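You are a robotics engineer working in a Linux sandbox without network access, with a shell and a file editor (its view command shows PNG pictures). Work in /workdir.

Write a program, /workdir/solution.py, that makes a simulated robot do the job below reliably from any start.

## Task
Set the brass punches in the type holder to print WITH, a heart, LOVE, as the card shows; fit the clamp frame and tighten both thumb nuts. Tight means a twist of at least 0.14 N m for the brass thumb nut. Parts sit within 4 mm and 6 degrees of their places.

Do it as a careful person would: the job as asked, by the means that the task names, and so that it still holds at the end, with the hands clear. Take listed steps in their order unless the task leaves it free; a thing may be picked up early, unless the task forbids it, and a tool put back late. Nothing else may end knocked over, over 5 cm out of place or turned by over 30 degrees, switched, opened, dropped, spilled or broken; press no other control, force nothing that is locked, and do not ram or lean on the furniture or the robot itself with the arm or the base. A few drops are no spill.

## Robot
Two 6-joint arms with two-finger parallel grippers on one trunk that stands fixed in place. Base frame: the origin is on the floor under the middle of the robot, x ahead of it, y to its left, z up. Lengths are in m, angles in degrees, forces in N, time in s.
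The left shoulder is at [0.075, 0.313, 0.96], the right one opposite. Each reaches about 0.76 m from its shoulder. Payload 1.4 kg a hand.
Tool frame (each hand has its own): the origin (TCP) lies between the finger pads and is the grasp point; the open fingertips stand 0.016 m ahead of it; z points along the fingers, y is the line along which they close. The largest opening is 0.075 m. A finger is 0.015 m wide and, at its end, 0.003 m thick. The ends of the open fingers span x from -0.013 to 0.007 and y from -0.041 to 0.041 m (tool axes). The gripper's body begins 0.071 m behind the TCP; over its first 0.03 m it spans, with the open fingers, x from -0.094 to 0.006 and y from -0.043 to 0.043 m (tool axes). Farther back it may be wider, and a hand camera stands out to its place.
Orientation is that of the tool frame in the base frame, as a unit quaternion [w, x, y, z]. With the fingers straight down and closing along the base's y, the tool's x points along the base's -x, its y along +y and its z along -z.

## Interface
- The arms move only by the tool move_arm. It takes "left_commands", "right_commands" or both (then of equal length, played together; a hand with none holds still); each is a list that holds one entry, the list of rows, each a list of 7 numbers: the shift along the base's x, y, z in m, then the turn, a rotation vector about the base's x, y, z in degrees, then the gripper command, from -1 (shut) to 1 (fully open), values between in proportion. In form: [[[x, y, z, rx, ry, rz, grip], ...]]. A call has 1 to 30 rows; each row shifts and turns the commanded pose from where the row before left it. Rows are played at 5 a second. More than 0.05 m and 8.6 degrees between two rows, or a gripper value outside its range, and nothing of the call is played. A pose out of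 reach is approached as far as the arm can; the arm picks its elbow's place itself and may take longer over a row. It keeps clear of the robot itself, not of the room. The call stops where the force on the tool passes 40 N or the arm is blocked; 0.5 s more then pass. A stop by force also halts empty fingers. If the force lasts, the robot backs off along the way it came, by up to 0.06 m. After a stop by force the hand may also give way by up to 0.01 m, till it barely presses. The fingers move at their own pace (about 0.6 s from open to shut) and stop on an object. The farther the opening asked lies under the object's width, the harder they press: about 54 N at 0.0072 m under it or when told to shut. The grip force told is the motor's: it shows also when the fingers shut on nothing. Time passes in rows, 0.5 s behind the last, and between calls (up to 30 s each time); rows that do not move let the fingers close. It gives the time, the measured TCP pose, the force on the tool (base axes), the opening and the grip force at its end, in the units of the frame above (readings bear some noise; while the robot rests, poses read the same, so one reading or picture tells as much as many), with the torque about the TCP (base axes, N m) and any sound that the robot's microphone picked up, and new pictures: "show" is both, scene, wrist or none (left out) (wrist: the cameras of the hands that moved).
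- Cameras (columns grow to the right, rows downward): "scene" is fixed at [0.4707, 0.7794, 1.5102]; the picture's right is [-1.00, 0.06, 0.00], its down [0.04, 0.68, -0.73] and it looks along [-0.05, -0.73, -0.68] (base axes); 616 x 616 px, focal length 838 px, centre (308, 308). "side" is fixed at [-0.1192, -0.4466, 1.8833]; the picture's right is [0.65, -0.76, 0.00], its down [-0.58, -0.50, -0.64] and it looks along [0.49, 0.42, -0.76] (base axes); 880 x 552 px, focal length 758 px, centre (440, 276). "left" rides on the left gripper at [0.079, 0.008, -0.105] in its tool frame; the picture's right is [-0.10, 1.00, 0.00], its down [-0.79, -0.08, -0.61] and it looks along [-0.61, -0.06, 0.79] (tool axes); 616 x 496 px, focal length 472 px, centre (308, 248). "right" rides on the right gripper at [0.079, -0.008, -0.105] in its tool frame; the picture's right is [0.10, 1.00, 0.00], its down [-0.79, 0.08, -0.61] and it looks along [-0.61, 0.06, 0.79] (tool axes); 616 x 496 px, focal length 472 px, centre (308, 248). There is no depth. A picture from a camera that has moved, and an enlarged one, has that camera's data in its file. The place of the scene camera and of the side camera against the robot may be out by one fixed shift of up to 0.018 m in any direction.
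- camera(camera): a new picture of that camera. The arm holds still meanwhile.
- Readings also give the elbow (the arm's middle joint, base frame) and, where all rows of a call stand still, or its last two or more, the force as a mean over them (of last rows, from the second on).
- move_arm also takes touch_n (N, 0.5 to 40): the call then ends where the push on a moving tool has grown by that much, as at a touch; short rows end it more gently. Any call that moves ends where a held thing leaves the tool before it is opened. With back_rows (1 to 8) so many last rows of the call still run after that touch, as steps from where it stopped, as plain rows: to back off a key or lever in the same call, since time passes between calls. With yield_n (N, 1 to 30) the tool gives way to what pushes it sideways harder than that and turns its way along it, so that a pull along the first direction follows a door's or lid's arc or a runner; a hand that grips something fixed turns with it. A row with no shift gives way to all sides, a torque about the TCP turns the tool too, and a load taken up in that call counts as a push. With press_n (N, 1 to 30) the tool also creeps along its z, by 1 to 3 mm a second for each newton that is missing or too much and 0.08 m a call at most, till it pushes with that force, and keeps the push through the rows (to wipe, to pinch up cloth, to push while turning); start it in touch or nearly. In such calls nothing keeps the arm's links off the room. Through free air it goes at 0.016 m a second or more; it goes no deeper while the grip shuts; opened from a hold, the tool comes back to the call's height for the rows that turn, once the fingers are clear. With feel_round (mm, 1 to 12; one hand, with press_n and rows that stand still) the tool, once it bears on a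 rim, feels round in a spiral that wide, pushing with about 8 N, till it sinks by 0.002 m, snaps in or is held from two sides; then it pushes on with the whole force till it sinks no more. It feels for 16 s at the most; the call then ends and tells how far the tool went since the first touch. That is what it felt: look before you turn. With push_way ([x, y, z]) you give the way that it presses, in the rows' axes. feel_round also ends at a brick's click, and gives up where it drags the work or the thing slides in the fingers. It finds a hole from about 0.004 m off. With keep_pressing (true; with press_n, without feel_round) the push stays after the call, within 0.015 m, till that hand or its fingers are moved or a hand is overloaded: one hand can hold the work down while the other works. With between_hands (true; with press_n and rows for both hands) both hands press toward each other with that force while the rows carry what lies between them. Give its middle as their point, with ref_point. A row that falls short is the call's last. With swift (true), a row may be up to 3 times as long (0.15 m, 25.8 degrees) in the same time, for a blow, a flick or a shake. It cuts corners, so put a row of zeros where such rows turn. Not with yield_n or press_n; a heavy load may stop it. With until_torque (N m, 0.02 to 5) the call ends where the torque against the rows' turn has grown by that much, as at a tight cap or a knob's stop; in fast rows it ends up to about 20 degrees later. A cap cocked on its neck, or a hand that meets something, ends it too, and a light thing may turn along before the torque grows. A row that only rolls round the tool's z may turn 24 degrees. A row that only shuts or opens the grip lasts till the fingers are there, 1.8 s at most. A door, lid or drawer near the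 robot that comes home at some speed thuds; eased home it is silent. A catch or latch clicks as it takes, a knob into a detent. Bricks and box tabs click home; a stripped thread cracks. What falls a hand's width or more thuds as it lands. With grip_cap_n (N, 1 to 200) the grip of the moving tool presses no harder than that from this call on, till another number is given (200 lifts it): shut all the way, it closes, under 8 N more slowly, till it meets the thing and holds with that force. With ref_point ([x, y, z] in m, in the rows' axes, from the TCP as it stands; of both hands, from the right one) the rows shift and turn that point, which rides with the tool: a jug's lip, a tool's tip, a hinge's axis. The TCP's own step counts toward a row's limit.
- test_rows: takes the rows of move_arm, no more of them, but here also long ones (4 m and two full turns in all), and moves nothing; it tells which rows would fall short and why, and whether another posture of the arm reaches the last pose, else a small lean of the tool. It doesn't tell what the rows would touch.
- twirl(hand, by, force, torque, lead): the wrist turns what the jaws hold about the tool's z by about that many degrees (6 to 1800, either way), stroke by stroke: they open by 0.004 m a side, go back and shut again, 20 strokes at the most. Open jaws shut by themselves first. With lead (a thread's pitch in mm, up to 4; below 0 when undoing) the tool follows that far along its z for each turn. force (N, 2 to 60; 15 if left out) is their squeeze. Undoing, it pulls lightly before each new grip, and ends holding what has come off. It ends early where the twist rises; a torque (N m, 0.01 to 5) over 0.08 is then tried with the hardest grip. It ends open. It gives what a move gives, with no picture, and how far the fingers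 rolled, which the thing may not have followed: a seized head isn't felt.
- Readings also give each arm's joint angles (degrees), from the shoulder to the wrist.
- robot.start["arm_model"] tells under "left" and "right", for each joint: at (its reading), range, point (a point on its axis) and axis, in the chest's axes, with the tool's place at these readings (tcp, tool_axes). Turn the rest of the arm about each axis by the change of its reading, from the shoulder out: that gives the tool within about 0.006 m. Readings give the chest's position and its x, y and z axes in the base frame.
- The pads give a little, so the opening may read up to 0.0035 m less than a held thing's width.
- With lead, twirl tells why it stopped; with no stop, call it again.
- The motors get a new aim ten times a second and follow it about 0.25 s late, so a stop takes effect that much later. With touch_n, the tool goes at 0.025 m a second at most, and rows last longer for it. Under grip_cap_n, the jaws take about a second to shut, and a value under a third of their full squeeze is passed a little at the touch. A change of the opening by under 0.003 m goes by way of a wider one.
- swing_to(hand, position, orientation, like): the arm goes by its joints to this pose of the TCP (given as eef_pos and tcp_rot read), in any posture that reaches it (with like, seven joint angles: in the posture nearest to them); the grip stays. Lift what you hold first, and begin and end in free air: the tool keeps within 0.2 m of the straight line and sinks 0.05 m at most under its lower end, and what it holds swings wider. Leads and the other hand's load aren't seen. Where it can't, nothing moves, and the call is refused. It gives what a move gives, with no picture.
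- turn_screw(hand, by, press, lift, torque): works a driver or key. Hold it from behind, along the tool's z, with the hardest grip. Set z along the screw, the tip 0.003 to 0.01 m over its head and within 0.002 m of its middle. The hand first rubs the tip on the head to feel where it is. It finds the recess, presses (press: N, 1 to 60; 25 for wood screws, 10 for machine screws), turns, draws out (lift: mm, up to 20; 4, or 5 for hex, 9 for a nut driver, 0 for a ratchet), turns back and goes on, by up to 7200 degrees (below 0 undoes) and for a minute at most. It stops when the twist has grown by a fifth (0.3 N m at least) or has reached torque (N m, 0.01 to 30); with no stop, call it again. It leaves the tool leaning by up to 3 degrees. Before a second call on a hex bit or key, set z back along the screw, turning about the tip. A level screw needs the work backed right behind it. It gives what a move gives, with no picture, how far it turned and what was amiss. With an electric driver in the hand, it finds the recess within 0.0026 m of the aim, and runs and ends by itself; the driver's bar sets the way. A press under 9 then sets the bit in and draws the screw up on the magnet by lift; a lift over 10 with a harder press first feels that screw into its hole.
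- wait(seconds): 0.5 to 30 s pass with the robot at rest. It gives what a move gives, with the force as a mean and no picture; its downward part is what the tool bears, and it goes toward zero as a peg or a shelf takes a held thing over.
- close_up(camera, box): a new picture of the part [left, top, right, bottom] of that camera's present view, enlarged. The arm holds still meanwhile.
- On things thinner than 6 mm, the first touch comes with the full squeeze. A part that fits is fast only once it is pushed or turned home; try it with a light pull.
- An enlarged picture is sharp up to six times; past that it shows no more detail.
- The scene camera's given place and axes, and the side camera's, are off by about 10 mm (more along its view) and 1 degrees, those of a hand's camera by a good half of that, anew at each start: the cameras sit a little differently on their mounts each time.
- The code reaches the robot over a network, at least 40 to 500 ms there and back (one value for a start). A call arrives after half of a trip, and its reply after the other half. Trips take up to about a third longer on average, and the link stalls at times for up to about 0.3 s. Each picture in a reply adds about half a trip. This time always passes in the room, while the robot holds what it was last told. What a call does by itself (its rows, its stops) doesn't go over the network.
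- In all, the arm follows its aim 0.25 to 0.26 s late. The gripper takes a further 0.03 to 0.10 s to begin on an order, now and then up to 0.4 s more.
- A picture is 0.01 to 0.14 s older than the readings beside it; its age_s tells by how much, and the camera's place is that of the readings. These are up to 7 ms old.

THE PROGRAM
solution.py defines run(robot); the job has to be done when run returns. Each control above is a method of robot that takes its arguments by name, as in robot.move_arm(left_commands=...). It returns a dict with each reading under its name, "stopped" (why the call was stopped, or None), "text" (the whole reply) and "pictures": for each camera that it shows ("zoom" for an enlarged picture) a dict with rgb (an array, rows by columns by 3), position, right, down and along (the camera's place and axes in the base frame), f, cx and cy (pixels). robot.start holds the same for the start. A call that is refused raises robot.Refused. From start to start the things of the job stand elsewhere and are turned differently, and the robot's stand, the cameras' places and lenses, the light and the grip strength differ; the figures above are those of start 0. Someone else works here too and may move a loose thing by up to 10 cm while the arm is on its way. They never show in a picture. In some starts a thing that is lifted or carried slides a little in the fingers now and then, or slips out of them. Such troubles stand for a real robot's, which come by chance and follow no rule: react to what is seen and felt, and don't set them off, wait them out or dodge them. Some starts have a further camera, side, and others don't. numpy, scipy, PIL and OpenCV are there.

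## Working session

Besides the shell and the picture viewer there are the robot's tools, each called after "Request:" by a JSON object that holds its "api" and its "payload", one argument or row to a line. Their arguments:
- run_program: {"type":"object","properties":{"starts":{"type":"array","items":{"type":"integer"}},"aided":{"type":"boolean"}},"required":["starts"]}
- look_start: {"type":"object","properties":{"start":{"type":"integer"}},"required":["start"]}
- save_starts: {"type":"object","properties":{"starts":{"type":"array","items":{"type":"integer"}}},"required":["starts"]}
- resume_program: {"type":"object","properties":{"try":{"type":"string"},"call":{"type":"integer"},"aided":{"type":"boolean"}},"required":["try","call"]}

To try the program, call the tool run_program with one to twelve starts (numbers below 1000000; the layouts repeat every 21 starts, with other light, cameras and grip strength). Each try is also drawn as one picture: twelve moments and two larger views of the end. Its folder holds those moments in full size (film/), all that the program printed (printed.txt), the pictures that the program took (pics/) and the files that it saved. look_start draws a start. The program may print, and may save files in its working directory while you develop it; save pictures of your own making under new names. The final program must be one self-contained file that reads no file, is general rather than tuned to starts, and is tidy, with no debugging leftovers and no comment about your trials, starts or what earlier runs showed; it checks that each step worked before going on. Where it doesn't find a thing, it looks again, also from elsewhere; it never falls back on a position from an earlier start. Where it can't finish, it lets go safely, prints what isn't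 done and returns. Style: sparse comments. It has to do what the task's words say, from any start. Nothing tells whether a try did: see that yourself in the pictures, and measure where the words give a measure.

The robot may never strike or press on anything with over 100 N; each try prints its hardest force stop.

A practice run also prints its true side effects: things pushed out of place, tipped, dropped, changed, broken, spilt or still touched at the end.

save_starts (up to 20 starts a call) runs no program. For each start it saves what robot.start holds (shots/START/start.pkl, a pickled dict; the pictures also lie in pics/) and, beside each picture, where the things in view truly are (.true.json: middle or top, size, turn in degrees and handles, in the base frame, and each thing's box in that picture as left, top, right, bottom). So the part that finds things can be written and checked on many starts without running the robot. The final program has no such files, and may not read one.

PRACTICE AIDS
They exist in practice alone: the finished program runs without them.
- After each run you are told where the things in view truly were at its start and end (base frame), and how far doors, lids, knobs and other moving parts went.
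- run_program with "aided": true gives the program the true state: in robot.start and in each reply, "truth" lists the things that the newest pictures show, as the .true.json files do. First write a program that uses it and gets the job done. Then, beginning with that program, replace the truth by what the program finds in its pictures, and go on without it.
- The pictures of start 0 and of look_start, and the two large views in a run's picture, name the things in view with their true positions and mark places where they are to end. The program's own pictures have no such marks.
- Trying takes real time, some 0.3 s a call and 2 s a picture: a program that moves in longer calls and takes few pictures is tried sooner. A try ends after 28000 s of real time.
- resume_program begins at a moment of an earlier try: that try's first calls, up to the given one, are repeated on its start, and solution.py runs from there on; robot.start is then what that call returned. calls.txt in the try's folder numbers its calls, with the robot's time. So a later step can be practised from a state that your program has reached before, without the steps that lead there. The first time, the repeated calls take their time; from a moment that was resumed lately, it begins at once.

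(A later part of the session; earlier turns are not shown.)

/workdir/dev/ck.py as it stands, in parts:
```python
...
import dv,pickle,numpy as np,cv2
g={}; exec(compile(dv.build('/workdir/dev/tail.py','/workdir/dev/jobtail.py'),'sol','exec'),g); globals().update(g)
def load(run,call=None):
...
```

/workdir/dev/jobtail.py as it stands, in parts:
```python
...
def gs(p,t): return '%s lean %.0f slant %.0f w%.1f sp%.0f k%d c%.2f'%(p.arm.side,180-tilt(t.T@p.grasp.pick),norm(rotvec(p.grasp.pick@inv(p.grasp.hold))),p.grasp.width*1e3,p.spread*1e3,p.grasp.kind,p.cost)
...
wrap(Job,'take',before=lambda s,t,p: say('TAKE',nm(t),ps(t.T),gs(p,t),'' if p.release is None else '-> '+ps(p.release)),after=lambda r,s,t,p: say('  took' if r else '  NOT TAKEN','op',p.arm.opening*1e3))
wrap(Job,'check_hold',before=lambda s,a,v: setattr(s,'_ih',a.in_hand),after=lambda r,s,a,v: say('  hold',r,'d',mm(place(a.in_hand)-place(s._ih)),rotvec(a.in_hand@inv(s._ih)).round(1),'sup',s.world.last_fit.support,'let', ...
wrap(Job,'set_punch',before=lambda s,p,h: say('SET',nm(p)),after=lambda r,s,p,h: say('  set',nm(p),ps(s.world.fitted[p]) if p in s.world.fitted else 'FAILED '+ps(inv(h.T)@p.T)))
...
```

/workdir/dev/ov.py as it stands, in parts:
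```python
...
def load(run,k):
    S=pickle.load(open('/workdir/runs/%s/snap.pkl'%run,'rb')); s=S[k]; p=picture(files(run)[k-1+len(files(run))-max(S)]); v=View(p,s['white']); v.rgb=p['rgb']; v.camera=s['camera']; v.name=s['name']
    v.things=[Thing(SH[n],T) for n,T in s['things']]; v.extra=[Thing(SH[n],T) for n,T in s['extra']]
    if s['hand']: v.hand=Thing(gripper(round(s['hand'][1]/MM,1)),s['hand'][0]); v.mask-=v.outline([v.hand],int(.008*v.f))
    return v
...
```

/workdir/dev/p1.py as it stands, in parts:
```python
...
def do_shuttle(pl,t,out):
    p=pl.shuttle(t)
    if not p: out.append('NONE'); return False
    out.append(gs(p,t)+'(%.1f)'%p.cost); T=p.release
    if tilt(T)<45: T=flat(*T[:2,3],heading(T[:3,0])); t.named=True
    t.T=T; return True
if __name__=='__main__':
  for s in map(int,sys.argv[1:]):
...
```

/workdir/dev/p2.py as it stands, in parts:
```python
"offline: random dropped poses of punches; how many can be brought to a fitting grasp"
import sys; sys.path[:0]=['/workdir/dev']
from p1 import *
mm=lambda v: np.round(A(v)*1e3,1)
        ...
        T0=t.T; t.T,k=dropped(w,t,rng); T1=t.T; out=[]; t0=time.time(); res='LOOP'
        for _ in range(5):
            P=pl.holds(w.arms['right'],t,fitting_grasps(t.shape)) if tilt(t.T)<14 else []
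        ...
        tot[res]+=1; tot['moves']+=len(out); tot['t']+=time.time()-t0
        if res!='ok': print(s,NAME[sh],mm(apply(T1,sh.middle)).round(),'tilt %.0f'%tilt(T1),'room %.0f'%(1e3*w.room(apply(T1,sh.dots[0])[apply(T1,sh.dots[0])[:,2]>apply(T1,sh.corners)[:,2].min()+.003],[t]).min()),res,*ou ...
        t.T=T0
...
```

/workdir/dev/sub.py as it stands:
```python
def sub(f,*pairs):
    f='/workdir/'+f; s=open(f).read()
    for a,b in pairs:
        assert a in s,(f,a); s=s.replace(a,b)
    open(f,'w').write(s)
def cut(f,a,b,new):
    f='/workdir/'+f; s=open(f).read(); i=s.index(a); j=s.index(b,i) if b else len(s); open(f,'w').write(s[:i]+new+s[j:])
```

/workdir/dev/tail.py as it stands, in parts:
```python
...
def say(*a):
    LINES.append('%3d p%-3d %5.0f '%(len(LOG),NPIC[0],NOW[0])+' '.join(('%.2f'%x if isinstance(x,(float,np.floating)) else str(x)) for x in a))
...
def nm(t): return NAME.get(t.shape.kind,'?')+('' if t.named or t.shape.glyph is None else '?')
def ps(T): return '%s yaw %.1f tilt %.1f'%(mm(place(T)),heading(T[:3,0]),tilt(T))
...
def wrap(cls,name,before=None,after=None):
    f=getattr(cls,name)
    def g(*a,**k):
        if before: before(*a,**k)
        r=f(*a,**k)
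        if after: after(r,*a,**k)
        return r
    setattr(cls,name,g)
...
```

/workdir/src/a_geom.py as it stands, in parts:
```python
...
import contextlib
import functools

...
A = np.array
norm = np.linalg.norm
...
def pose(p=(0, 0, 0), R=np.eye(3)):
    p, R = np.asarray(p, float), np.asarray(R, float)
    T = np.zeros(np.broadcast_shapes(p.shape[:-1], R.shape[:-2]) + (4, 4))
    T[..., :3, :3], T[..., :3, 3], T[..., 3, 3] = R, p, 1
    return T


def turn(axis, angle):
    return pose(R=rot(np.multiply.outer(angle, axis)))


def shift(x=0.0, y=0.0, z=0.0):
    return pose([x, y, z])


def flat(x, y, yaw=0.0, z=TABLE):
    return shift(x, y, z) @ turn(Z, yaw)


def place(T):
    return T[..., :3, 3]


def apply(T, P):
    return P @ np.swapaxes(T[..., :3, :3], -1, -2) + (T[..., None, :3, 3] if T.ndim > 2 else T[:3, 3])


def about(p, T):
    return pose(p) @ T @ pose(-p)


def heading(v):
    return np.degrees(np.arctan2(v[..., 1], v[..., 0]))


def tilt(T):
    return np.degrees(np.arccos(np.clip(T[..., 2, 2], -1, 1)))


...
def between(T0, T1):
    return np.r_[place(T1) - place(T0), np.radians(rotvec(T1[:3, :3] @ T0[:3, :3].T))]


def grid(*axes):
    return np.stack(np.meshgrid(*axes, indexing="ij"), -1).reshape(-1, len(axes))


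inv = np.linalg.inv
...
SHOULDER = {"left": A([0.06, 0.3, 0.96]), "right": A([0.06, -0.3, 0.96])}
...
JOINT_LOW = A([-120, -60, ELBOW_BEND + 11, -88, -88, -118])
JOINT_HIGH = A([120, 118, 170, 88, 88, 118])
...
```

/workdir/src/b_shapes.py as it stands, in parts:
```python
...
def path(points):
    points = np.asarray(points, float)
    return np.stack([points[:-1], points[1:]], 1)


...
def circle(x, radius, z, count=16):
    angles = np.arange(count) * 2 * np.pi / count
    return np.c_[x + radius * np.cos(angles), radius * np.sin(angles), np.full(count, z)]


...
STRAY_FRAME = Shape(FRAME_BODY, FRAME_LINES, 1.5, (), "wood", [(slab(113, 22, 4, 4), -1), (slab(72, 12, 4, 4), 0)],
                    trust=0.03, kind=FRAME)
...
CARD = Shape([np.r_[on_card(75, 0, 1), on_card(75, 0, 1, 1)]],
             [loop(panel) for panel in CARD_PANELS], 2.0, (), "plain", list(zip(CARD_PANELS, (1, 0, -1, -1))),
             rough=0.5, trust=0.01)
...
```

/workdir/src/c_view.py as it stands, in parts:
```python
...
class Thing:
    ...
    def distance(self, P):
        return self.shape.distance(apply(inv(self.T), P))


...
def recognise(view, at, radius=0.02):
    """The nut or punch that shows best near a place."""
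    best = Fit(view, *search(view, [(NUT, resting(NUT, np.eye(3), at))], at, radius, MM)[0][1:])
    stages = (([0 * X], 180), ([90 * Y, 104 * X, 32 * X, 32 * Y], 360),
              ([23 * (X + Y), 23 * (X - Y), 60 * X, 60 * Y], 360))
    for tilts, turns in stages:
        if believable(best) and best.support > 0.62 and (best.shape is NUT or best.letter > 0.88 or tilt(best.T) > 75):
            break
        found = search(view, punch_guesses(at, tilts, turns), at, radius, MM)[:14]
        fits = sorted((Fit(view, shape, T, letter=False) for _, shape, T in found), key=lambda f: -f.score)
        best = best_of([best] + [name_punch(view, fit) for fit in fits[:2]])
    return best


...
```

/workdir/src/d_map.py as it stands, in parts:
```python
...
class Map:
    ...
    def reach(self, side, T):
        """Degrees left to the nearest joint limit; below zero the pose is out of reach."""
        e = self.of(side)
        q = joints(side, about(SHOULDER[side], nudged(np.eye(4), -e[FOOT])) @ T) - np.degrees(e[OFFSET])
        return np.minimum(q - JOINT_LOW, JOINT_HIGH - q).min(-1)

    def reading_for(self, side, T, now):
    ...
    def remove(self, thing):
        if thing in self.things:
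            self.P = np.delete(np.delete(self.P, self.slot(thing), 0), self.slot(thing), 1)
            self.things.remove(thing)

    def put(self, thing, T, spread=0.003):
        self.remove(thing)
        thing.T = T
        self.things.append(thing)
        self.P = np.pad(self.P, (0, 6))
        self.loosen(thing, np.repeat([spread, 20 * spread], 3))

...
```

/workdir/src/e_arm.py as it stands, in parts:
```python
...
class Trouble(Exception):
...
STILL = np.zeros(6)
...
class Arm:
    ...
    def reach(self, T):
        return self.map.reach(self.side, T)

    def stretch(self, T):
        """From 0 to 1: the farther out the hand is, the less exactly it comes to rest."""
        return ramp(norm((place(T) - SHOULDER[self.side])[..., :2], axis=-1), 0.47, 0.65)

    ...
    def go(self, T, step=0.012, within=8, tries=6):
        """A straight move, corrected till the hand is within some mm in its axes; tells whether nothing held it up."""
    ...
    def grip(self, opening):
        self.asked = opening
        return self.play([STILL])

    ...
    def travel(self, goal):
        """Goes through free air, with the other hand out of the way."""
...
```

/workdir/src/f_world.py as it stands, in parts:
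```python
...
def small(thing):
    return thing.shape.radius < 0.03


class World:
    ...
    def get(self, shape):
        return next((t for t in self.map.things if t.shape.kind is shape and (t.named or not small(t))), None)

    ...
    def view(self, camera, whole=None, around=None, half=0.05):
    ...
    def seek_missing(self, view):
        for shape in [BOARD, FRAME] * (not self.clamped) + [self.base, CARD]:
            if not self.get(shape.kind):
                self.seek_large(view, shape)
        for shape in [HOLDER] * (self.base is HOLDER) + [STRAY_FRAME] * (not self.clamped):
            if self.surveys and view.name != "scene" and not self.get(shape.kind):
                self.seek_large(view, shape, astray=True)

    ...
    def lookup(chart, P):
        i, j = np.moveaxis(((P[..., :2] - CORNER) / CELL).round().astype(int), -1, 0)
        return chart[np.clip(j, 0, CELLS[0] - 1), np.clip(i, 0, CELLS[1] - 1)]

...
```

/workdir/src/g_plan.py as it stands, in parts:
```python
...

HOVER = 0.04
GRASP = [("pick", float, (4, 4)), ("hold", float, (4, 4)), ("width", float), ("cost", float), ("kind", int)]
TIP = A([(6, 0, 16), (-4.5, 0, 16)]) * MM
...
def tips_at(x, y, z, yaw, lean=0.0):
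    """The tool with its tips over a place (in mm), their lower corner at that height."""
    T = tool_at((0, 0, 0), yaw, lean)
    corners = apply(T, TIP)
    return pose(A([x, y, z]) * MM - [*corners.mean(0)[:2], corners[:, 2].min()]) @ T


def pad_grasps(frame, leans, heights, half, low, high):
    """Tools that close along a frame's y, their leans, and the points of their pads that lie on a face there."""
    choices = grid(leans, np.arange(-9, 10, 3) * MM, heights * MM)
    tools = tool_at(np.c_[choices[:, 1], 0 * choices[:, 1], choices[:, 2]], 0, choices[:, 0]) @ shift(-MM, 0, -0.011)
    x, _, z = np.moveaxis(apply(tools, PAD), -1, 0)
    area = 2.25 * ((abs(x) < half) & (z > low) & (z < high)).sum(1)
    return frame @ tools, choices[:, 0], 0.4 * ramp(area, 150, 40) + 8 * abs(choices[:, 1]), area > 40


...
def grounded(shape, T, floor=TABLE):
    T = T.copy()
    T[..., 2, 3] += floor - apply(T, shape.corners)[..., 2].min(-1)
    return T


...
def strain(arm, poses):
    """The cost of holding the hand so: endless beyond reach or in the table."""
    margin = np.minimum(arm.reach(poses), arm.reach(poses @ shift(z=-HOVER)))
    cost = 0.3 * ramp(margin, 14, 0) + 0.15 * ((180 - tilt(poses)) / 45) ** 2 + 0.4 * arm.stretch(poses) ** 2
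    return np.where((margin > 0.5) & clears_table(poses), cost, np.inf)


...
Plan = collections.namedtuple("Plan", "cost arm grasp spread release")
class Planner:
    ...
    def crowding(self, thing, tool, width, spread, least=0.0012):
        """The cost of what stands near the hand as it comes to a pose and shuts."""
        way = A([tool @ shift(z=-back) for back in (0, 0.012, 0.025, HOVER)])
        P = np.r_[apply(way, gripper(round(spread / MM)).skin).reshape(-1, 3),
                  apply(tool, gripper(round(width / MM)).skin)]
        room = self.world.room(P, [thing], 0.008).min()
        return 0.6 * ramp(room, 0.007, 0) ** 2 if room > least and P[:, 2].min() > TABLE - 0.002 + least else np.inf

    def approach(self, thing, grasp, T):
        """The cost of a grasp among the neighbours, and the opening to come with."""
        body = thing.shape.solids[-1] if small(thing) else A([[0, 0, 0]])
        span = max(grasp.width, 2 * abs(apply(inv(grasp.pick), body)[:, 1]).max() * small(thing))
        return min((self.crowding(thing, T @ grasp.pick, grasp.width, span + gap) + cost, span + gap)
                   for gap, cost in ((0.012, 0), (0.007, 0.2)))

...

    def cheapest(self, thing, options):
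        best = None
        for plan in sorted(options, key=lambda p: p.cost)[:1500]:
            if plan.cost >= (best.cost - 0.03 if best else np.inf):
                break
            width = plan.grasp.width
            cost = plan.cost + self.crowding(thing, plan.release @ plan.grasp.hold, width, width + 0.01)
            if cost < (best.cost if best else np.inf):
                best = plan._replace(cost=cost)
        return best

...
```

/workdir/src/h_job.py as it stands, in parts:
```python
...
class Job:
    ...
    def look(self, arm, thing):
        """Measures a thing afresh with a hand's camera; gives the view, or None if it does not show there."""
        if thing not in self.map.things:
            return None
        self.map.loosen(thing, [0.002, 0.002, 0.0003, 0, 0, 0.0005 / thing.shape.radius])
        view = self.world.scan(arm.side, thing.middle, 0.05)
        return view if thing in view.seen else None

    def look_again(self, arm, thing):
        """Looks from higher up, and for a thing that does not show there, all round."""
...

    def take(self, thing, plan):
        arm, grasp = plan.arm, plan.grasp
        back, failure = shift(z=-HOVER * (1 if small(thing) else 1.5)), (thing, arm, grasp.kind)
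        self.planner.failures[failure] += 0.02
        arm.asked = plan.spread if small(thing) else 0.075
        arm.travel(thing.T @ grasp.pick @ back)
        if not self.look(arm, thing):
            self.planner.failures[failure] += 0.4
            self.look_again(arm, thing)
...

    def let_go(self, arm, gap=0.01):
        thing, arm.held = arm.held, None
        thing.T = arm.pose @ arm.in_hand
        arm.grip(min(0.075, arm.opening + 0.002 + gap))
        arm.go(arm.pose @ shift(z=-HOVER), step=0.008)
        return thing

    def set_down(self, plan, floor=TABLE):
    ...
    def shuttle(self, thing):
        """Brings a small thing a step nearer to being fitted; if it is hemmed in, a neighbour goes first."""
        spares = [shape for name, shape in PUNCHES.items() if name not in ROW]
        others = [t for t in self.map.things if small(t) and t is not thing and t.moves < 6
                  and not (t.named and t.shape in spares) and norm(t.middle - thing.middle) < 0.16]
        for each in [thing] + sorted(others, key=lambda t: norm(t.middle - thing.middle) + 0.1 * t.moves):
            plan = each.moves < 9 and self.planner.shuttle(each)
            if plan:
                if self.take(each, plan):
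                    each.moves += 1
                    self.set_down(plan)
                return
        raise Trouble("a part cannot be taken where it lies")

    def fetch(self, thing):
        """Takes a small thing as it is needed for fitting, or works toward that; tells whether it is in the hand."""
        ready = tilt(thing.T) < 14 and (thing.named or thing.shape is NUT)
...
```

```bash
cd /workdir && python - <<'E'
import sys; sys.path[:0]=['/workdir/dev']
from sub import sub,cut
sub('src/f_world.py',
("""+ [self.base, CARD]:""","""+ [self.base] + [CARD] * (view.name != "scene"):"""))
sub('src/c_view.py',
("""[23 * (X + Y), 23 * (X - Y), 60 * X, 60 * Y], 360))""","""[23 * (X + Y), 23 * (X - Y), 60 * X, 60 * Y, 180 * X], 360))"""))
sub('src/g_plan.py',
("""    def cheapest(self, thing, options):""","""    def nudge(self, thing):
        \"\"\"The best push with shut fingers, for a thing that cannot be gripped where it lies.\"\"\"
        world, options = self.world, []
        foot = thing.middle * [1, 1, 0] + apply(thing.T, thing.shape.corners)[:, 2].min() * Z
        but = [thing] + [t for t in world.things if t.distance(foot - 0.002 * Z) < 0]
        for way, arm in itertools.product(circle(0, 1, 0, 24), world.arms.values()):
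            track = thing.middle + np.outer(np.linspace(0, 0.036, 7), way)
            room, bare = world.room(track, but), world.lookup(np.minimum(world.to_edge, world.to_clutter), track)
            if room.min() > min(room[0], 0.016) - 0.002 and bare.min() > min(bare[0], 0.03) - 0.003:
                tools, push = pose(foot - 0.025 * way) @ PUSHERS, pose(0.043 * way)
                far = max(norm((track[-1] - SHOULDER[arm.side])[:2]) - 0.5, 0)
                costs = strain(arm, tools) + strain(arm, push @ tools) + 20 * far - 30 * room[-1]
                options += [(cost, arm, tool, push) for cost, tool in zip(costs, tools) if np.isfinite(cost)]
        for cost, arm, tool, push in sorted(options, key=lambda option: option[0]):
            stages = (None, tool), (thing, pose(place(push) / 2) @ tool), (thing, push @ tool)
            if all(np.isfinite(self.crowding(touched, T, SHUT, SHUT)) for touched, T in stages):
                return Plan(cost, arm, np.rec.array([(inv(thing.T) @ tool,) * 2 + (SHUT, 0, 0)], GRASP)[0], SHUT, push)
        return None

    def cheapest(self, thing, options):"""),
("""def pad_grasps(""","""PUSHERS = A([tips_at(0, 0, 2.5, yaw, lean) for yaw, lean in grid(range(0, 360, 30), [-24, 0, 18, 30, 42])])


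def pad_grasps("""),
("HOVER = 0.04\n","HOVER, SHUT = 0.04, 0.004\n"))
cut('src/h_job.py','    def take(self','    def let_go','''    def approach(self, thing, plan):
        """Looks at a thing from close above and brings the fingers down to it; tells whether they got there."""
        arm, grasp = plan.arm, plan.grasp
        back, failure = shift(z=-HOVER * (1 if small(thing) else 1.5)), (thing, arm, grasp.kind)
        self.planner.failures[failure] += 0.02
        arm.asked = plan.spread if small(thing) else 0.075
        arm.travel(thing.T @ grasp.pick @ back)
        if not self.look(arm, thing):
            self.planner.failures[failure] += 0.4
            self.look_again(arm, thing)
            return False
        goal, arm.asked = thing.T @ grasp.pick, plan.spread
        off = between(arm.pose, goal @ back)
        if norm(off[:3]) > 0.008 or norm(off[3:]) > 0.1 or arm.reach(goal) < -3 or np.isinf(
                self.planner.crowding(thing, goal, grasp.width, plan.spread, 0.0005)):
            return False
        leeway = 1 + 1.5 * arm.stretch(goal)
        if arm.go(goal @ shift(z=-0.028), within=1.5 * leeway) and arm.go(goal, within=leeway * A([0.8, 1, 0.7])):
            return True
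        self.planner.failures[failure] += 0.5
        arm.go(goal @ back)
        return False

    def take(self, thing, plan):
        arm, grasp = plan.arm, plan.grasp
        if not self.approach(thing, plan):
            return False
        if thing.shape is STRAY_FRAME:
            arm.push(-0.0015 * Z)
        arm.grip(0)
        if not max(0.003, grasp.width - 0.006) < arm.opening < grasp.width + 0.009:
            self.planner.failures[thing, arm, grasp.kind] += 0.5
            arm.grip(plan.spread)
            arm.go(arm.pose @ shift(z=-HOVER))
            return False
        self.map.remove(thing)
        self.origin = plan._replace(release=arm.pose @ inv(grasp.hold))
        arm.held, arm.in_hand, arm.least = thing, inv(grasp.hold), max(0.002, grasp.width - 0.0075)
        arm.push(0.028 * Z, step=0.007)
        arm.ahead = STILL
        return True

    def nudge(self, thing, plan):
        arm = plan.arm
        if self.approach(thing, plan):
            thing.moves += 1
            arm.go(plan.release @ arm.pose, 0.008)
            self.map.put(thing, pose(0.8 * place(plan.release)) @ thing.T, 0.008)
            arm.go(arm.pose @ shift(z=-HOVER))
            if not self.look(arm, thing):
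                self.look_again(arm, thing)

''')
sub('src/h_job.py',
("""                    self.set_down(plan)
                return
        raise Trouble("a part cannot""","""                    self.set_down(plan)
                return
            plan = each is thing and thing.moves < 9 and tilt(thing.T) > 20 and self.planner.nudge(thing)
            if plan:
                return self.nudge(thing, plan)
        raise Trouble("a part cannot"""))
s=open('dev/p1.py').read()
s=s.replace("""    if not p: out.append('NONE'); return False
""","""    if not p and tilt(t.T)>20:
        q=pl.nudge(t)
        if q:
            out.append('push'+gs(q,t)+'@%.0f'%heading(place(q.release))); t.T=pose(.8*place(q.release))@about(t.middle,turn(Z,np.random.uniform(-30,30)))@t.T; return True
    if not p: out.append('NONE'); return False
""").replace("    t.T=T; return True\nif","    elif tilt(T)>100: T=grounded(t.shape,flat(*T[:2,3],heading(T[:3,0]))@turn(X,104*np.sign(T[2,1])))\n    t.T=T; return True\nif")
open('dev/p1.py','w').write(s)
s=open('dev/p2.py').read()
s=s.replace("if res!='ok': print","if res!='ok' or 'push' in str(out): print").replace("range(5)","range(7)")
open('dev/p2.py','w').write(s)
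s=open('dev/jobtail.py').read()
s=s.replace("wrap(Job,'check_hold'","wrap(Job,'nudge',before=lambda s,t,p: say('NUDGE',nm(t),ps(t.T),gs(p,t),mm(place(p.release))),after=lambda r,s,t,p: say('  nudged',ps(t.T)))\nwrap(Job,'check_hold'",1)
open('dev/jobtail.py','w').write(s)
E
head -20 src/a_geom.py; grep -n "^import functools" src/a_geom.py && sed -i 's/^import functools$/import functools\nimport itertools/' src/a_geom.py
export OMP_NUM_THREADS=1 OPENBLAS_NUM_THREADS=1; (timeout 400 python dev/p2.py 6 0 2 4 6 8 10 12 14 16 18 > /tmp/a.txt & timeout 400 python dev/p2.py 6 1 3 5 7 9 11 13 15 17 19 20 > /tmp/b.txt; wait); cat /tmp/a.txt /tmp/b.txt | cut -c1-170
```

```text
"""Sets the punches of WITH (heart) LOVE in the type holder, fits the clamp frame and tightens both nuts."""
import collections
import contextlib
import functools

import cv2
import numpy as np
from scipy.spatial import ConvexHull
from scipy.spatial.transform import Rotation

A = np.array
norm = np.linalg.norm
X, Y, Z = np.eye(3)
MM = 1e-3
TABLE = 0.76


# ---------------------------------------------------------------- poses

def unit(v):
4:import functools
0 V [516. -80. 768.] tilt 90 room 3 LOOP pushr18°@-90 pushr18°@-90 pushr0°@90 pushr18°@-90 pushr0°@90 pushr18°@-90 pushr0°@90
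0 L [654. -99. 771.] tilt 104 room 30 NONE pushr42°@-120 NONE
2 I [601.  52. 764.] tilt 90 room 0 ok pushl30°@-150 r36°(4.6) r30°(1.2)
8 E [346.  20. 766.] tilt 90 room -0 ok pushl0°@90 l12°(4.1) r36°(0.7)
12 L [ 644. -105.  766.] tilt 90 room 30 ok pushr42°@-165 r36°s24(4.9) r30°(0.9)
12 E [630. 147. 766.] tilt 90 room 5 NONE NONE
14 I [568. -35. 764.] tilt 90 room 1 ok pushr30°@-120 l42°s24(3.7) l36°(0.7)
14 E [ 415. -212.  771.] tilt 180 room -0 ok pushr0°@90 r36°(3.9) r2°(3.3) r26°(0.6)
16 I [646. -56. 764.] tilt 90 room 30 ok pushr42°@-165 r30°s24(5.2) r42°(1.0)
{'LOOP': 1, 'moves': 103, 't': 89.70851254463196, 'NONE': 2, 'ok': 55}
17 L [611. 172. 766.] tilt 90 room 4 ok pushl30°@165 l36°(4.2) l30°(1.4)
{'ok': 54, 'moves': 80, 't': 68.484610080719}
```

```bash
cd /workdir && grep -B7 "NOT TAKEN" runs/034_start52/trace.txt | grep -v "CK\|saw . board\|saw . holder\|saw . frame" | cut -c1-190 | head -40; echo; grep -B24 "FAILED" runs/034_start39/trace.txt | grep -v "CK\|saw . " | cut -c1-170 | head -44
```

```text
319 p78    565     go True n 1 err [-1.9 -1.8  0. ] 0.7 F [ 0.  2. -3.] 
320 p79    565   set L [-14.8   0.    9.8] yaw 0.0 tilt 0.0
320 p79    565 TAKE A? [349.4 181.3 774.1] yaw -91.7 tilt 104.0 right lean 38 slant 0 w18.0 sp30 k270066 c0.62 -> [514.  -94.  765.6] yaw 105.0 tilt 25.5
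321 p79    569    ## move_arm None ["right hand out of reach, approached as far as the arm can: row 9 (row 9: the arm would meet the robot's body; short by 0.012 m and 4.0 degrees)"]
322 p80    569   NOT TAKEN op 29.80
322 p80    569 TAKE A? [349.5 181.8 774. ] yaw -92.5 tilt 104.0 right lean 38 slant 0 w18.0 sp30 k270066 c0.62 -> [514.  -94.  765.6] yaw 105.0 tilt 25.5
323 p80    571    ## move_arm None ["right hand out of reach, approached as far as the arm can: row 1 (row 1: the arm would meet the robot's body; short by 0.007 m and 1.0 degrees)"]
324 p81    571   NOT TAKEN op 29.80
324 p81    571 TAKE A? [349.3 181.6 774. ] yaw -92.3 tilt 104.0 right lean 38 slant 0 w18.0 sp30 k270066 c0.64 -> [514.  -94.  765.6] yaw 105.0 tilt 25.5
325 p81    573    ## move_arm None ["right hand out of reach, approached as far as the arm can: row 1 (row 1: the arm would meet the robot's body; short by 0.007 m and 2.0 degrees)"]
326 p82    573   NOT TAKEN op 29.80
326 p82    573 TAKE A? [349.3 181.5 774. ] yaw -92.7 tilt 104.0 right lean 38 slant 0 w18.0 sp30 k270066 c0.65 -> [514.  -94.  765.6] yaw 105.0 tilt 25.5
327 p82    575    ## move_arm None ["right hand out of reach, approached as far as the arm can: row 1 (row 1: the arm would meet the robot's body; short by 0.008 m and 2.0 degrees)"]
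328 p83    575   NOT TAKEN op 29.80
328 p83    575 TAKE A? [349.2 181.3 774. ] yaw -92.6 tilt 104.0 right lean 38 slant 0 w18.0 sp30 k270066 c0.68 -> [514.  -94.  765.6] yaw 105.0 tilt 25.5
329 p83    577    ## move_arm None ["right hand out of reach, approached as far as the arm can: row 1 (row 1: the arm would meet the robot's body; short by 0.008 m and 2.0 degrees)"]
330 p84    577   NOT TAKEN op 29.80
330 p84    577 TAKE A? [349.2 181.3 774. ] yaw -92.6 tilt 104.0 right lean 38 slant 0 w18.0 sp30 k270066 c0.69 -> [514.  -94.  765.6] yaw 105.0 tilt 25.5
332 p85    580   saw r A? [349.1 181.  767.9] yaw -92.6 tilt 96.6 d [-0.1 -0.3 -6.1] sup 0.92 tint 0.94 let 0.00 sh 1.00
332 p85    580   NOT TAKEN op 29.80

 81 p39    169     go True n 1 err [ 0.6 -0.8 -0.3] 0.3 F [-7.  3.  1.] 
 82 p39    171     go True n 1 err [ 1.1 -1.3  0.4] 0.3 F [-8.  4.  1.] 
 84 p39    175     push [ 0.  0. 28.] 1 F [ 1.  0. -3.] 
 84 p39    175   took op 17.30
 86 p40    179   hold True d [0.5 0.  1.2] [ 0.  -2.3  0. ] sup 0.85 let 0.91 sh 0.80
 87 p40    181     go True n 1 err [-0.2 -0.7  0.4] 0.4 F [-7.  7.  0.] 
 89 p40    184     go True n 2 err [ 1.1 -2.   1.6] 0.5 F [-1.  1.  5.] 
 91 p40    188     go True n 1 err [-1.2  0.6 -4.4] 0.4 F [ 8. -6. -1.] 
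 92 p41    188 TAKE W [ 515. -129.  760.] yaw 120.3 tilt 0.0 right lean 0 slant 0 w18.0 sp30 k-1 c0.02 
 96 p42    200     go True n 1 err [-0.7 -0.   1.1] 0.2 F [-6. -2.  0.] 
100 p42    206     go True n 4 err [ 1.3 -0.1 -0.1] 0.3 F [ 1. -1. -2.] 
102 p42    209     push [ 0.  0. 28.] 1 F [ 1.  1. -3.] 
102 p42    209   took op 17.30
102 p42    209 SET W
104 p43    217   miss r holder
106 p44    225   hold True d [ 0.2  0.2 -1.1] [-0.  -0.2  0.1] sup 0.92 let 0.95 sh 0.62
107 p44    228     go True n 1 err [-0.8 -0.7  0.2] 0.5 F [ 1. -0.  0.] 
109 p44    231     go True n 2 err [-0.3 -0.3  0.7] 0.4 F [-6. -1.  2.] 
111 p44    234     go True n 1 err [-0.9 -0.  -4.7] 0.1 F [ 1.  0. -3.] 
112 p45    234   set W FAILED [-72.1 146.1   0.1] yaw -151.0 tilt 0.1
112 p45    234 TAKE W [ 515.1 -127.5  760.1] yaw 119.1 tilt 0.1 right lean 0 slant 0 w18.0 sp30 k-1 c0.07 
116 p46    241     go True n 2 err [1.2 0.8 0.7] 0.1 F [-7. -3. -0.] 
121 p46    248     go True n 5 err [-0.2 -0.1 -0.4] 0.1 F [ 0. -0. -1.] 
123 p46    252     push [ 0.  0. 28.] 1 F [ 2.  1. -3.] 
123 p46    252   took op 17.30
123 p46    252 SET W
125 p47    259   miss r holder
127 p48    267   hold True d [-1.5  0.2 -0.5] [-0.  -0.4  0.1] sup 0.93 let 0.94 sh 0.60
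128 p48    270     go True n 1 err [-1.2 -1.1  0.3] 0.4 F [-4. -1. -0.] 
129 p48    272     go True n 1 err [-1.6 -0.9  0.4] 0.3 F [ 1. -1.  2.] 
131 p48    276     go True n 1 err [-1.2 -0.1 -3. ] 0.3 F [ 1.  0. -2.] 
132 p49    276   miss r frame
132 p49    276   set W FAILED [-72.4 144.1   0. ] yaw -151.2 tilt 0.1
```

```bash
cd /workdir && grep -c "robot's body" runs/03*/trace.txt | grep -v ":0"; grep -h "out of reach" runs/03[124]*/trace.txt | sed 's/.*(row[s]* [0-9-]*: //; s/[0-9.]\+/N/g' | sort | uniq -c | sort -rn | head -8 | cut -c1-200; python - <<'E'
import pickle,glob
for f in sorted(glob.glob('/workdir/runs/03[124]*/log.pkl')):
    L,_=pickle.load(open(f,'rb'))
    for i,r in enumerate(L):
        if "robot's body" in r[2].get('text',''):
            s='right' if 'right_commands' in r[1] else 'left'
            print(f[14:-8],i,s,r[2][s+'_eef_pos'],r[2][s+'_joint angles'],r[2][s+'_elbow'])
E
grep -n "holder" runs/034_start39/trace.txt | sed -n 5,26p | cut -c1-190; sed -n '/^def chain/,/^def tool_at/p' src/a_geom.py | head -50; grep -n "JOINT_LOW" src/a_geom.py
```

```text
runs/032_start31/trace.txt:1
runs/034_start52/trace.txt:5
      7 joint N at its end (N is at the shoulder); short by N m and N degrees)']
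      6 the arm would meet the robot's body; short by N m and N degrees)"]
      1 the arm is stretched; short by N m and N degrees)']
      1 the arm can't take that pose from this posture; short by N m and N degrees)"]
032_start31 359 right [0.3028, 0.1823, 0.8225] [77.4, 59.5, 0.0, 65.7, 44.7, 125.5, -101.8] [0.1142, -0.0591, 1.0941]
034_start52 320 right [0.3025, 0.169, 0.8277] [77.2, 57.1, 0.0, 68.8, 44.7, 125.6, -98.1] [0.1141, -0.064, 1.103]
034_start52 322 right [0.3029, 0.1719, 0.827] [77.2, 57.6, 0.0, 68.1, 44.7, 125.7, -98.4] [0.1139, -0.063, 1.1012]
034_start52 324 right [0.3028, 0.1718, 0.8268] [77.2, 57.7, 0.0, 68.1, 44.7, 125.7, -98.4] [0.1139, -0.063, 1.1012]
034_start52 326 right [0.3028, 0.1717, 0.8267] [77.2, 57.7, 0.0, 68.1, 44.7, 125.7, -98.4] [0.1139, -0.063, 1.1012]
034_start52 328 right [0.3028, 0.1717, 0.8265] [77.2, 57.7, 0.0, 68.1, 44.7, 125.7, -98.4] [0.1139, -0.063, 1.1012]
43: 50 p32    104   saw r holder [ 540.8 -121.8  760. ] yaw -89.4 tilt 0.0 d [ 3.3 -0.3 -0. ] sup 0.64 tint 0.65 let 0.00 sh 1.00
46: 54 p34    112   saw r holder [ 540.9 -122.1  760. ] yaw -89.4 tilt 0.0 d [-0.1 -0.1 -0. ] sup 0.62 tint 0.48 let 0.00 sh 0.39
50: 56 p35    116   saw r holder [ 542.  -121.7  760. ] yaw -89.2 tilt 0.0 d [0.3 0.1 0. ] sup 0.71 tint 0.66 let 0.00 sh 0.31
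53: 56 p35    116 TAKE holder [ 542.  -121.7  760. ] yaw -89.2 tilt 0.0 right lean 12 slant 0 w48.0 sp60 k1 c0.05 -> [ 368. -200.  760.] yaw -90.0 tilt 0.0
54: 58 p36    123   saw r holder [ 541.  -123.7  760. ] yaw -89.6 tilt 0.0 d [-1.  -2.1  0. ] sup 0.59 tint 0.52 let 0.00 sh 0.70
64: 77 p38    158   saw r holder [ 368.7 -199.1  760. ] yaw -90.0 tilt 0.0 d [-0.1  1.1 -0. ] sup 0.61 tint 0.35 let 0.00 sh 0.76
84:104 p43    217   miss r holder
99:125 p47    259   miss r holder
114:144 p51    299   saw r holder [ 370.6 -204.   760. ] yaw -90.0 tilt 0.0 d [ 1.6 -4.   0. ] sup 0.52 tint 0.14 let 0.00 sh 0.43
116:145 p51    304     go True n 1 err [-0.6 -1.1  0.8] 0.3 F [ 2.  2. -1.] in holder [54.  -0.5 38.6] [ 0.1 -0.3 -0.2]
117:146 p51    305     go True n 1 err [ 0.6 -0.3  2. ] 0.5 F [-1. -0.  2.] in holder [54.2  0.8 20.8] [ 0.4 -0.2 -0.2]
119:147 p52    305   saw r holder [ 369.8 -202.7  760. ] yaw -90.0 tilt 0.0 d [-0.8  1.7  0. ] sup 0.57 tint 0.17 let 0.00 sh 0.32
121:149 p52    312     go True n 2 err [-0.4  0.   0.1] 0.2 F [-3. -2.  1.] in holder [54.7 -0.4 17.5] [0.1 0.1 0.1]
122:150 p52    314     push [-0.  -0.  -8.2] 1 F [-2.  0.  8.] in holder [55.  -1.1 11.9] [-0.3 -0.   0.1]
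125:153 p53    317   saw r holder [ 369.9 -202.5  760. ] yaw -90.0 tilt 0.0 d [0.  0.1 0. ] sup 0.73 tint 0.21 let 0.00 sh 0.73
145:180 p58    368   saw r holder [ 369.5 -201.9  760. ] yaw -90.1 tilt 0.0 d [-0.1  0.   0. ] sup 0.79 tint 0.13 let 0.00 sh 0.43
149:183 p58    375     go True n 2 err [-0.4 -0.6  0.1] 0.5 F [-2.  0.  1.] in holder [37.2 -0.3 18.9] [  0.1  -0.4 179.6]
151:184 p59    375   saw r holder [ 369.6 -201.8  760. ] yaw -90.0 tilt 0.0 d [-0.1 -0.1 -0. ] sup 0.64 tint 0.14 let 0.00 sh 0.30
153:185 p59    380     push [ -0.  -11.8  -0. ] 1 F [-3.  2.  1.] in holder [44.  -0.4 15.8] [ -3.1   0.5 179.7]
155:187 p59    383     go True n 2 err [-0.   0.6 -0.5] 0.6 F [ 3. -1. -3.] in holder [41.7 -0.  16.8] [  -0.9   -0.  -180. ]
156:188 p59    385     push [-0.  -0.  -7.5] 1 F [1. 0. 2.] in holder [41.5 -0.6 11.7] [  -0.7   -0.4 -179.9]
157:189 p59    387     push [-0.  -0.  -2.4] 1 F [-1.  1.  7.] in holder [41.7 -0.9 11.2] [  -0.4   -0.4 -179.9]
def chain(side, q):
    """Points on the six joint axes, those axes, and the tool's pose."""
    out, across = rot(q[0] * Z)[:, :2].T
    way = lambda a: rot(a * across)[:, 2]
    pitch = q[1:4].sum()
    links = [SHOULDER[side], 0.02 * out, UPPER_ARM * way(q[1]), FOREARM * way(q[1] + q[2] - ELBOW_BEND),
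             WRIST * way(pitch), 0 * Z]
    points = np.cumsum(links, 0)
    z = rot(-q[4] * way(pitch + 90)) @ way(pitch)
    x = rot(q[5] * z) @ way(pitch + 90)
    tool = pose(points[-1] + HAND * z + HAND_OFFSET * x, np.c_[x, np.cross(z, x), z])
    return points, A([Z, across, across, across, -way(pitch + 90), z]), tool


def tool_at(p, yaw=0.0, lean=0.0):
91:JOINT_LOW = A([-120, -60, ELBOW_BEND + 11, -88, -88, -118])
```

```bash
cd /workdir && python - <<'E'
import sys; sys.path[:0]=['/workdir/dev']
from sub import sub
sub('src/d_map.py',
("""        return np.minimum(q - JOINT_LOW, JOINT_HIGH - q).min(-1)
""","""        before_trunk = INWARD + np.sign(SHOULDER[side][1]) * q[..., 0]
        return np.minimum(np.minimum(q - JOINT_LOW, JOINT_HIGH - q).min(-1), before_trunk)
"""))
sub('src/a_geom.py',("JOINT_LOW = A(","INWARD = 74\nJOINT_LOW = A("))
E
sed -n 84,96p src/a_geom.py; python dev/ov.py 034_start39 0.8 3 42n 46n 50n 42 46 50 >/dev/null
```

```text
inv = np.linalg.inv


# ---------------------------------------------------------------- arm kinematics

SHOULDER = {"left": A([0.06, 0.3, 0.96]), "right": A([0.06, -0.3, 0.96])}
UPPER_ARM, FOREARM, WRIST, HAND, HAND_OFFSET, ELBOW_BEND = 0.264, 0.2522, 0.0737, 0.1666, 0.044, 13.76
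INWARD = 74
JOINT_LOW = A([-120, -60, ELBOW_BEND + 11, -88, -88, -118])
JOINT_HIGH = A([120, 118, 170, 88, 88, 118])
DOWN = turn(Y, 180)
```

View /workdir/v/m.png

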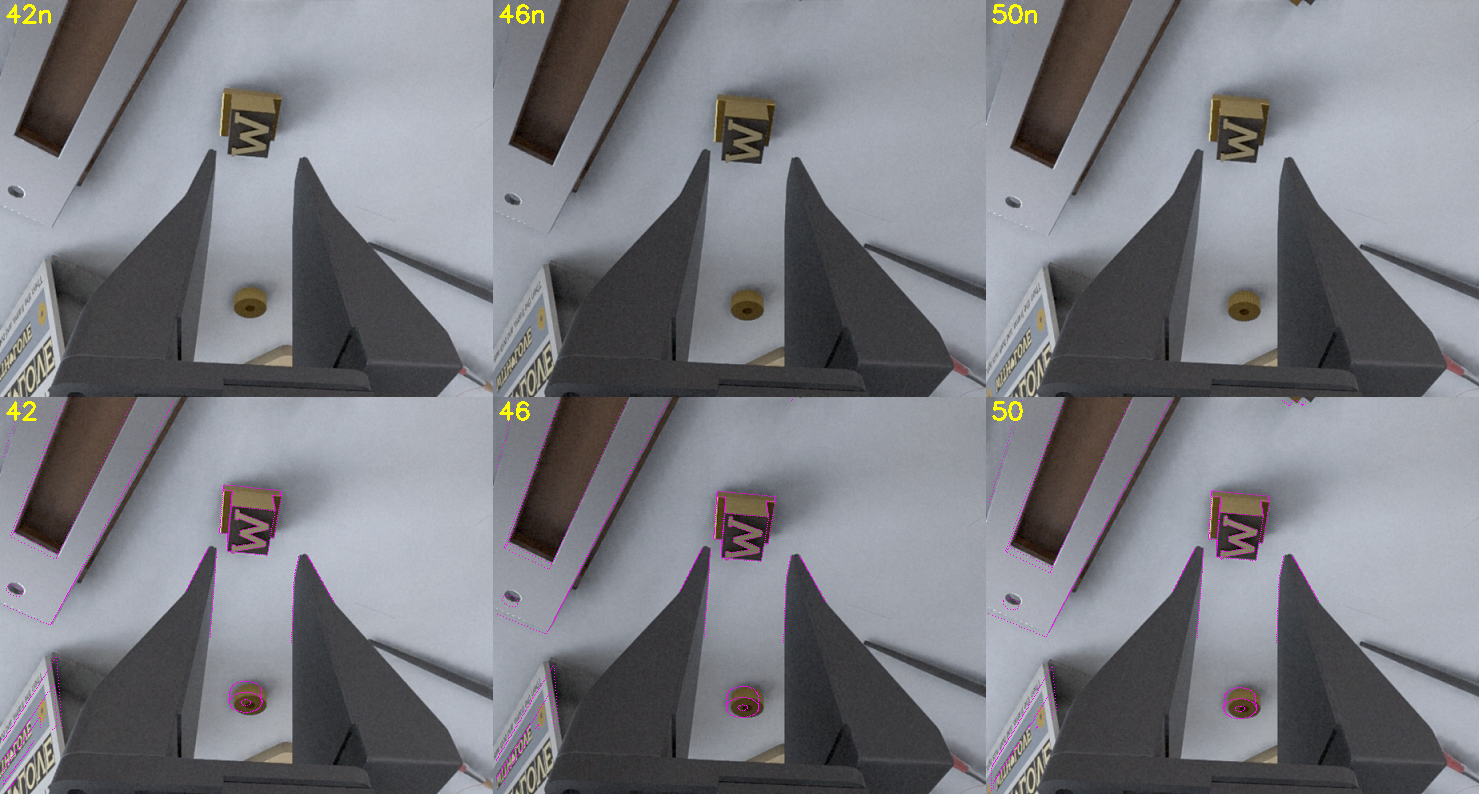

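```bash
cd /workdir && python dev/ov.py 034_start39 0.8 3 43n 47n 51n 43 47 51 >/dev/null; sed -n '/^class View/,/^def read_letter/p' src/c_view.py
```

```text
class View(Lens):
    def __init__(self, picture, white):
        super().__init__(picture)
        smooth = blur(np.asarray(picture["rgb"], np.float32), 0.7)
        self.lab = cv2.cvtColor(smooth / 255, cv2.COLOR_RGB2Lab)
        r, g, b = np.moveaxis(smooth / np.float32(white) + 0.02, 2, 0)
        strength, hue = 1 - b / r, (g - b) / np.maximum(r - b, 0.02)
        self.light = (r + g) / 2
        self.brass = np.maximum(ramp(strength, 0.36, 0.5) * ramp(hue, 0.52, 0.6),
                                ramp(strength, 0.74, 0.82) * ramp(hue, 0.38, 0.46))
        self.wood = ramp((1.8 * r - 3 * g + 1.2 * b) / r, 0.1, 0.2) * ramp(strength, 0.12, 0.2)
        self.plain = ramp(abs(strength), 0.25, 0.18) * ramp(self.light, 0.5, 0.62)
        self.steel = ramp(strength, 0.2, 0.12) * ramp(self.light, 0.7, 0.55)
        self.mask = np.ones_like(self.light)

    def outline(self, things, margin=0):
        image = np.zeros_like(self.light)
        for corners in (apply(thing.T, solid) for thing in things for solid in thing.shape.solids):
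            cv2.fillConvexPoly(image, cv2.convexHull(np.int32(np.clip(self.project(corners), -9e3, 9e3))), 1)
        return cv2.dilate(image, np.ones((2 * margin + 1,) * 2))

    def brass_spots(self, known=()):
        """Places where brass shows that none of the known things accounts for, the largest first."""
        rest = self.brass * self.mask * (1 - self.outline(known, int(0.003 * self.f / (self.eye[2] - TABLE))))
        found = cv2.morphologyEx((rest > 0.6).astype(np.uint8), cv2.MORPH_OPEN, np.ones((2, 2)))
        _, _, stats, middles = cv2.connectedComponentsWithStats(found)
        spots = self.on_plane(middles[1:], TABLE + 0.012)
        areas = stats[1:, 4] / self.scale(spots) ** 2
        near = (abs(spots[:, 0] - 0.5) < 0.32) & (abs(spots[:, 1]) < 0.65)
        return [spots[k] for k in np.argsort(-areas) if near[k] and 50e-6 < areas[k] < 4000e-6]


def search(view, guesses, centre, radius, cell):
    """Slides each (shape, pose) over the level plane round the centre; gives (score, shape, pose), best first."""
    half = int(1.5 * max(shape.radius for shape, _ in guesses) / cell) + 2
    free = int(radius / cell)
    steps = np.arange(-half - free, half + free + 1) * cell
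    uv = view.project(centre + np.dstack([*np.meshgrid(steps, steps), np.zeros((len(steps),) * 2)]))
    softness = max(0.3, 0.5 * cell * view.scale(centre))
    lab = blur(sample(blur(view.lab, softness), uv), 0.6)
    gx, gy = np.gradient(lab, axis=1), np.gradient(lab, axis=0)
    field = np.dstack([(gx * gx - gy * gy).sum(2), (2 * gx * gy).sum(2)]) / ((gx * gx + gy * gy).sum(2)[..., None] + 5)
    valid = sample(view.mask, uv, cv2.BORDER_CONSTANT)[..., None]
    tint = sample(blur(getattr(view, guesses[0][0].colour), softness), uv) - 0.5
    image = np.float32(np.dstack([blur(field * valid, 0.7), tint]) * valid)
    cells = lambda P: (view.on_plane(view.project(P), centre[2]) - centre)[:, :2] / cell + half
    results = []
    for shape, T in guesses:
        eye = apply(inv(T), view.eye)
        P, pieces, _ = shape.edges(eye, letter=False)
        at = cells(apply(T, P))
        d = cells(apply(T, P + pieces)) - at
        template = np.zeros((2 * half + 1,) * 2 + (3,), np.float32)
        u, v = np.clip(at.round().astype(int), 0, 2 * half).T
        across = np.c_[d[:, 1] ** 2 - d[:, 0] ** 2, -2 * d[:, 0] * d[:, 1], 0 * u]
        np.add.at(template, (v, u), across / (norm(d, axis=1)[:, None] + 1e-9))
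        template[..., 2] = shape.coat(eye, lambda P: cells(apply(T, P)), template.shape[:2]) * cell / shape.grain
        match = cv2.matchTemplate(image, template, cv2.TM_CCORR)
        _, score, _, (u, v) = cv2.minMaxLoc(match)
        results.append((score * cell, shape, shift((u - free) * cell, (v - free) * cell) @ T))
    return sorted(results, key=lambda r: -r[0])


def nearest_edges(view, uv, across, pale_left, reach):
    """For each point, the offset in pixels to the likeliest edge across it, and how clear that edge is."""
    steps = np.arange(-reach - 2, reach + 3)
    along = across[:, ::-1] * [-1, 1]
    profile = sum(sample(view.lab, uv[:, None] + steps[:, None] * across[:, None] + k * along[:, None])
                  for k in (-1.5, 0, 1.5)) / 3
    change = (profile[:, 2:] - profile[:, :-2]) / 2
    size = norm(change, axis=2) * ~(pale_left[:, None] & (change[..., 0] < 0))
    before, peak, after = size[:, :-2], size[:, 1:-1], size[:, 2:]
    merit = (peak >= before) * (peak > after) * peak / (peak + 2.5) * np.exp(-(steps[2:-2] / (0.85 * reach)) ** 2)
    best = np.arange(len(uv)), merit.argmax(1)
    a, b, c = before[best], peak[best], after[best]
    offset = steps[2:-2][best[1]] + np.clip(0.5 * (a - c) / np.minimum(a - 2 * b + c, -1e-6), -0.5, 0.5)
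    return offset, (merit[best] > 0) * b * b / (b * b + 1.5 ** 2)


FREE = np.repeat([0.05, 0.6], 3)


class Fit(Thing):
    """A shape fitted to the edges in a view, with the measures of how well it fits."""

    def __init__(self, view, shape, T, reach=0.002, but=None, letter=True, freedom=FREE, axes=np.eye(3)):
        super().__init__(shape, T)
        self.support = self.length = self.share = self.tint = self.letter = self.score = 0.0
        scale = view.scale(self.middle)
        first = max(4.0, reach * scale)
        tether = np.kron(np.eye(2), axes) / freedom
        prior, trust = tether @ tether.T, shape.trust / (0.7 + 900 / scale) ** 2
        damping = np.diag(trust * np.repeat([1e4, 30], 3))
        for pixels in np.geomspace(first, 3, 3 + int(np.log2(first))).round().astype(int):
            P, pieces, pale_left = shape.edges(apply(inv(self.T), view.eye), letter)
            seen = view.shows(apply(self.T, P), but)
            if seen.sum() < 15:
                return
            P, pieces, pale_left = P[seen], pieces[seen], pale_left[seen]
            uv = view.project(apply(self.T, P))
            d = view.project(apply(self.T, P + pieces)) - uv
            across = unit(d[:, ::-1] * [1, -1])
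            offset, clear = nearest_edges(view, uv, across, pale_left, pixels)
            aim = uv + offset[:, None] * across
            for _ in range(3):
                points = apply(self.T, P)
                miss = ((aim - view.project(points)) * across).sum(1)
                c = (points - view.eye) @ view.camera[:3, :3]
                pull = np.c_[across, -(across * c[:, :2]).sum(1) / c[:, 2]] * view.f / c[:, 2:] @ view.camera[:3, :3].T
                J = np.c_[pull, np.cross(points - place(self.T), pull)]
                weight = trust * clear / (1 + (miss / max(0.7, 0.2 * pixels)) ** 2) ** 2
                normal = J.T @ (J * weight[:, None])
                force = J.T @ (weight * miss) + prior @ between(self.T, T)
                self.T = nudged(self.T, np.linalg.solve(normal + prior + damping, force))
        hit, lengths = clear * (abs(miss) < 1 + shape.rough * scale), norm(d, axis=1) / scale
        self.length, self.share = hit @ lengths, seen.mean()
        self.support = self.length / lengths.sum()
        self.score = (hit - 0.35) @ lengths
        sight = self.middle - view.eye
        depth = np.r_[sight * min(0.015, 0.0008 * norm(sight) / shape.radius), 0, 0, 0]
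        self.covariance = inv(normal + np.diag([1e2] * 3 + [4] * 3)) + np.outer(depth, depth)
        if shape.colour:
            self.weigh_colour(view, but, letter)

    def weigh_colour(self, view, but, letter):
        eye = apply(inv(self.T), view.eye)
        if letter and self.shape.faces(eye):
            self.letter = read_letter(view, self, but)[0]
        coat = self.shape.coat(eye, lambda P: view.project(apply(self.T, P)), view.mask.shape) * view.mask
        agreement = coat * (getattr(view, self.shape.colour) - 0.5)
        self.tint = 0.5 + min([agreement[part].mean() for part in (coat > 0, coat < 0) if part.any()], default=-0.5)
        self.score += agreement.sum() / view.scale(self.middle) ** 2 / self.shape.grain + 0.15 * self.letter ** 3


def read_letter(view, thing, but=None, slack=(0, 0)):
```

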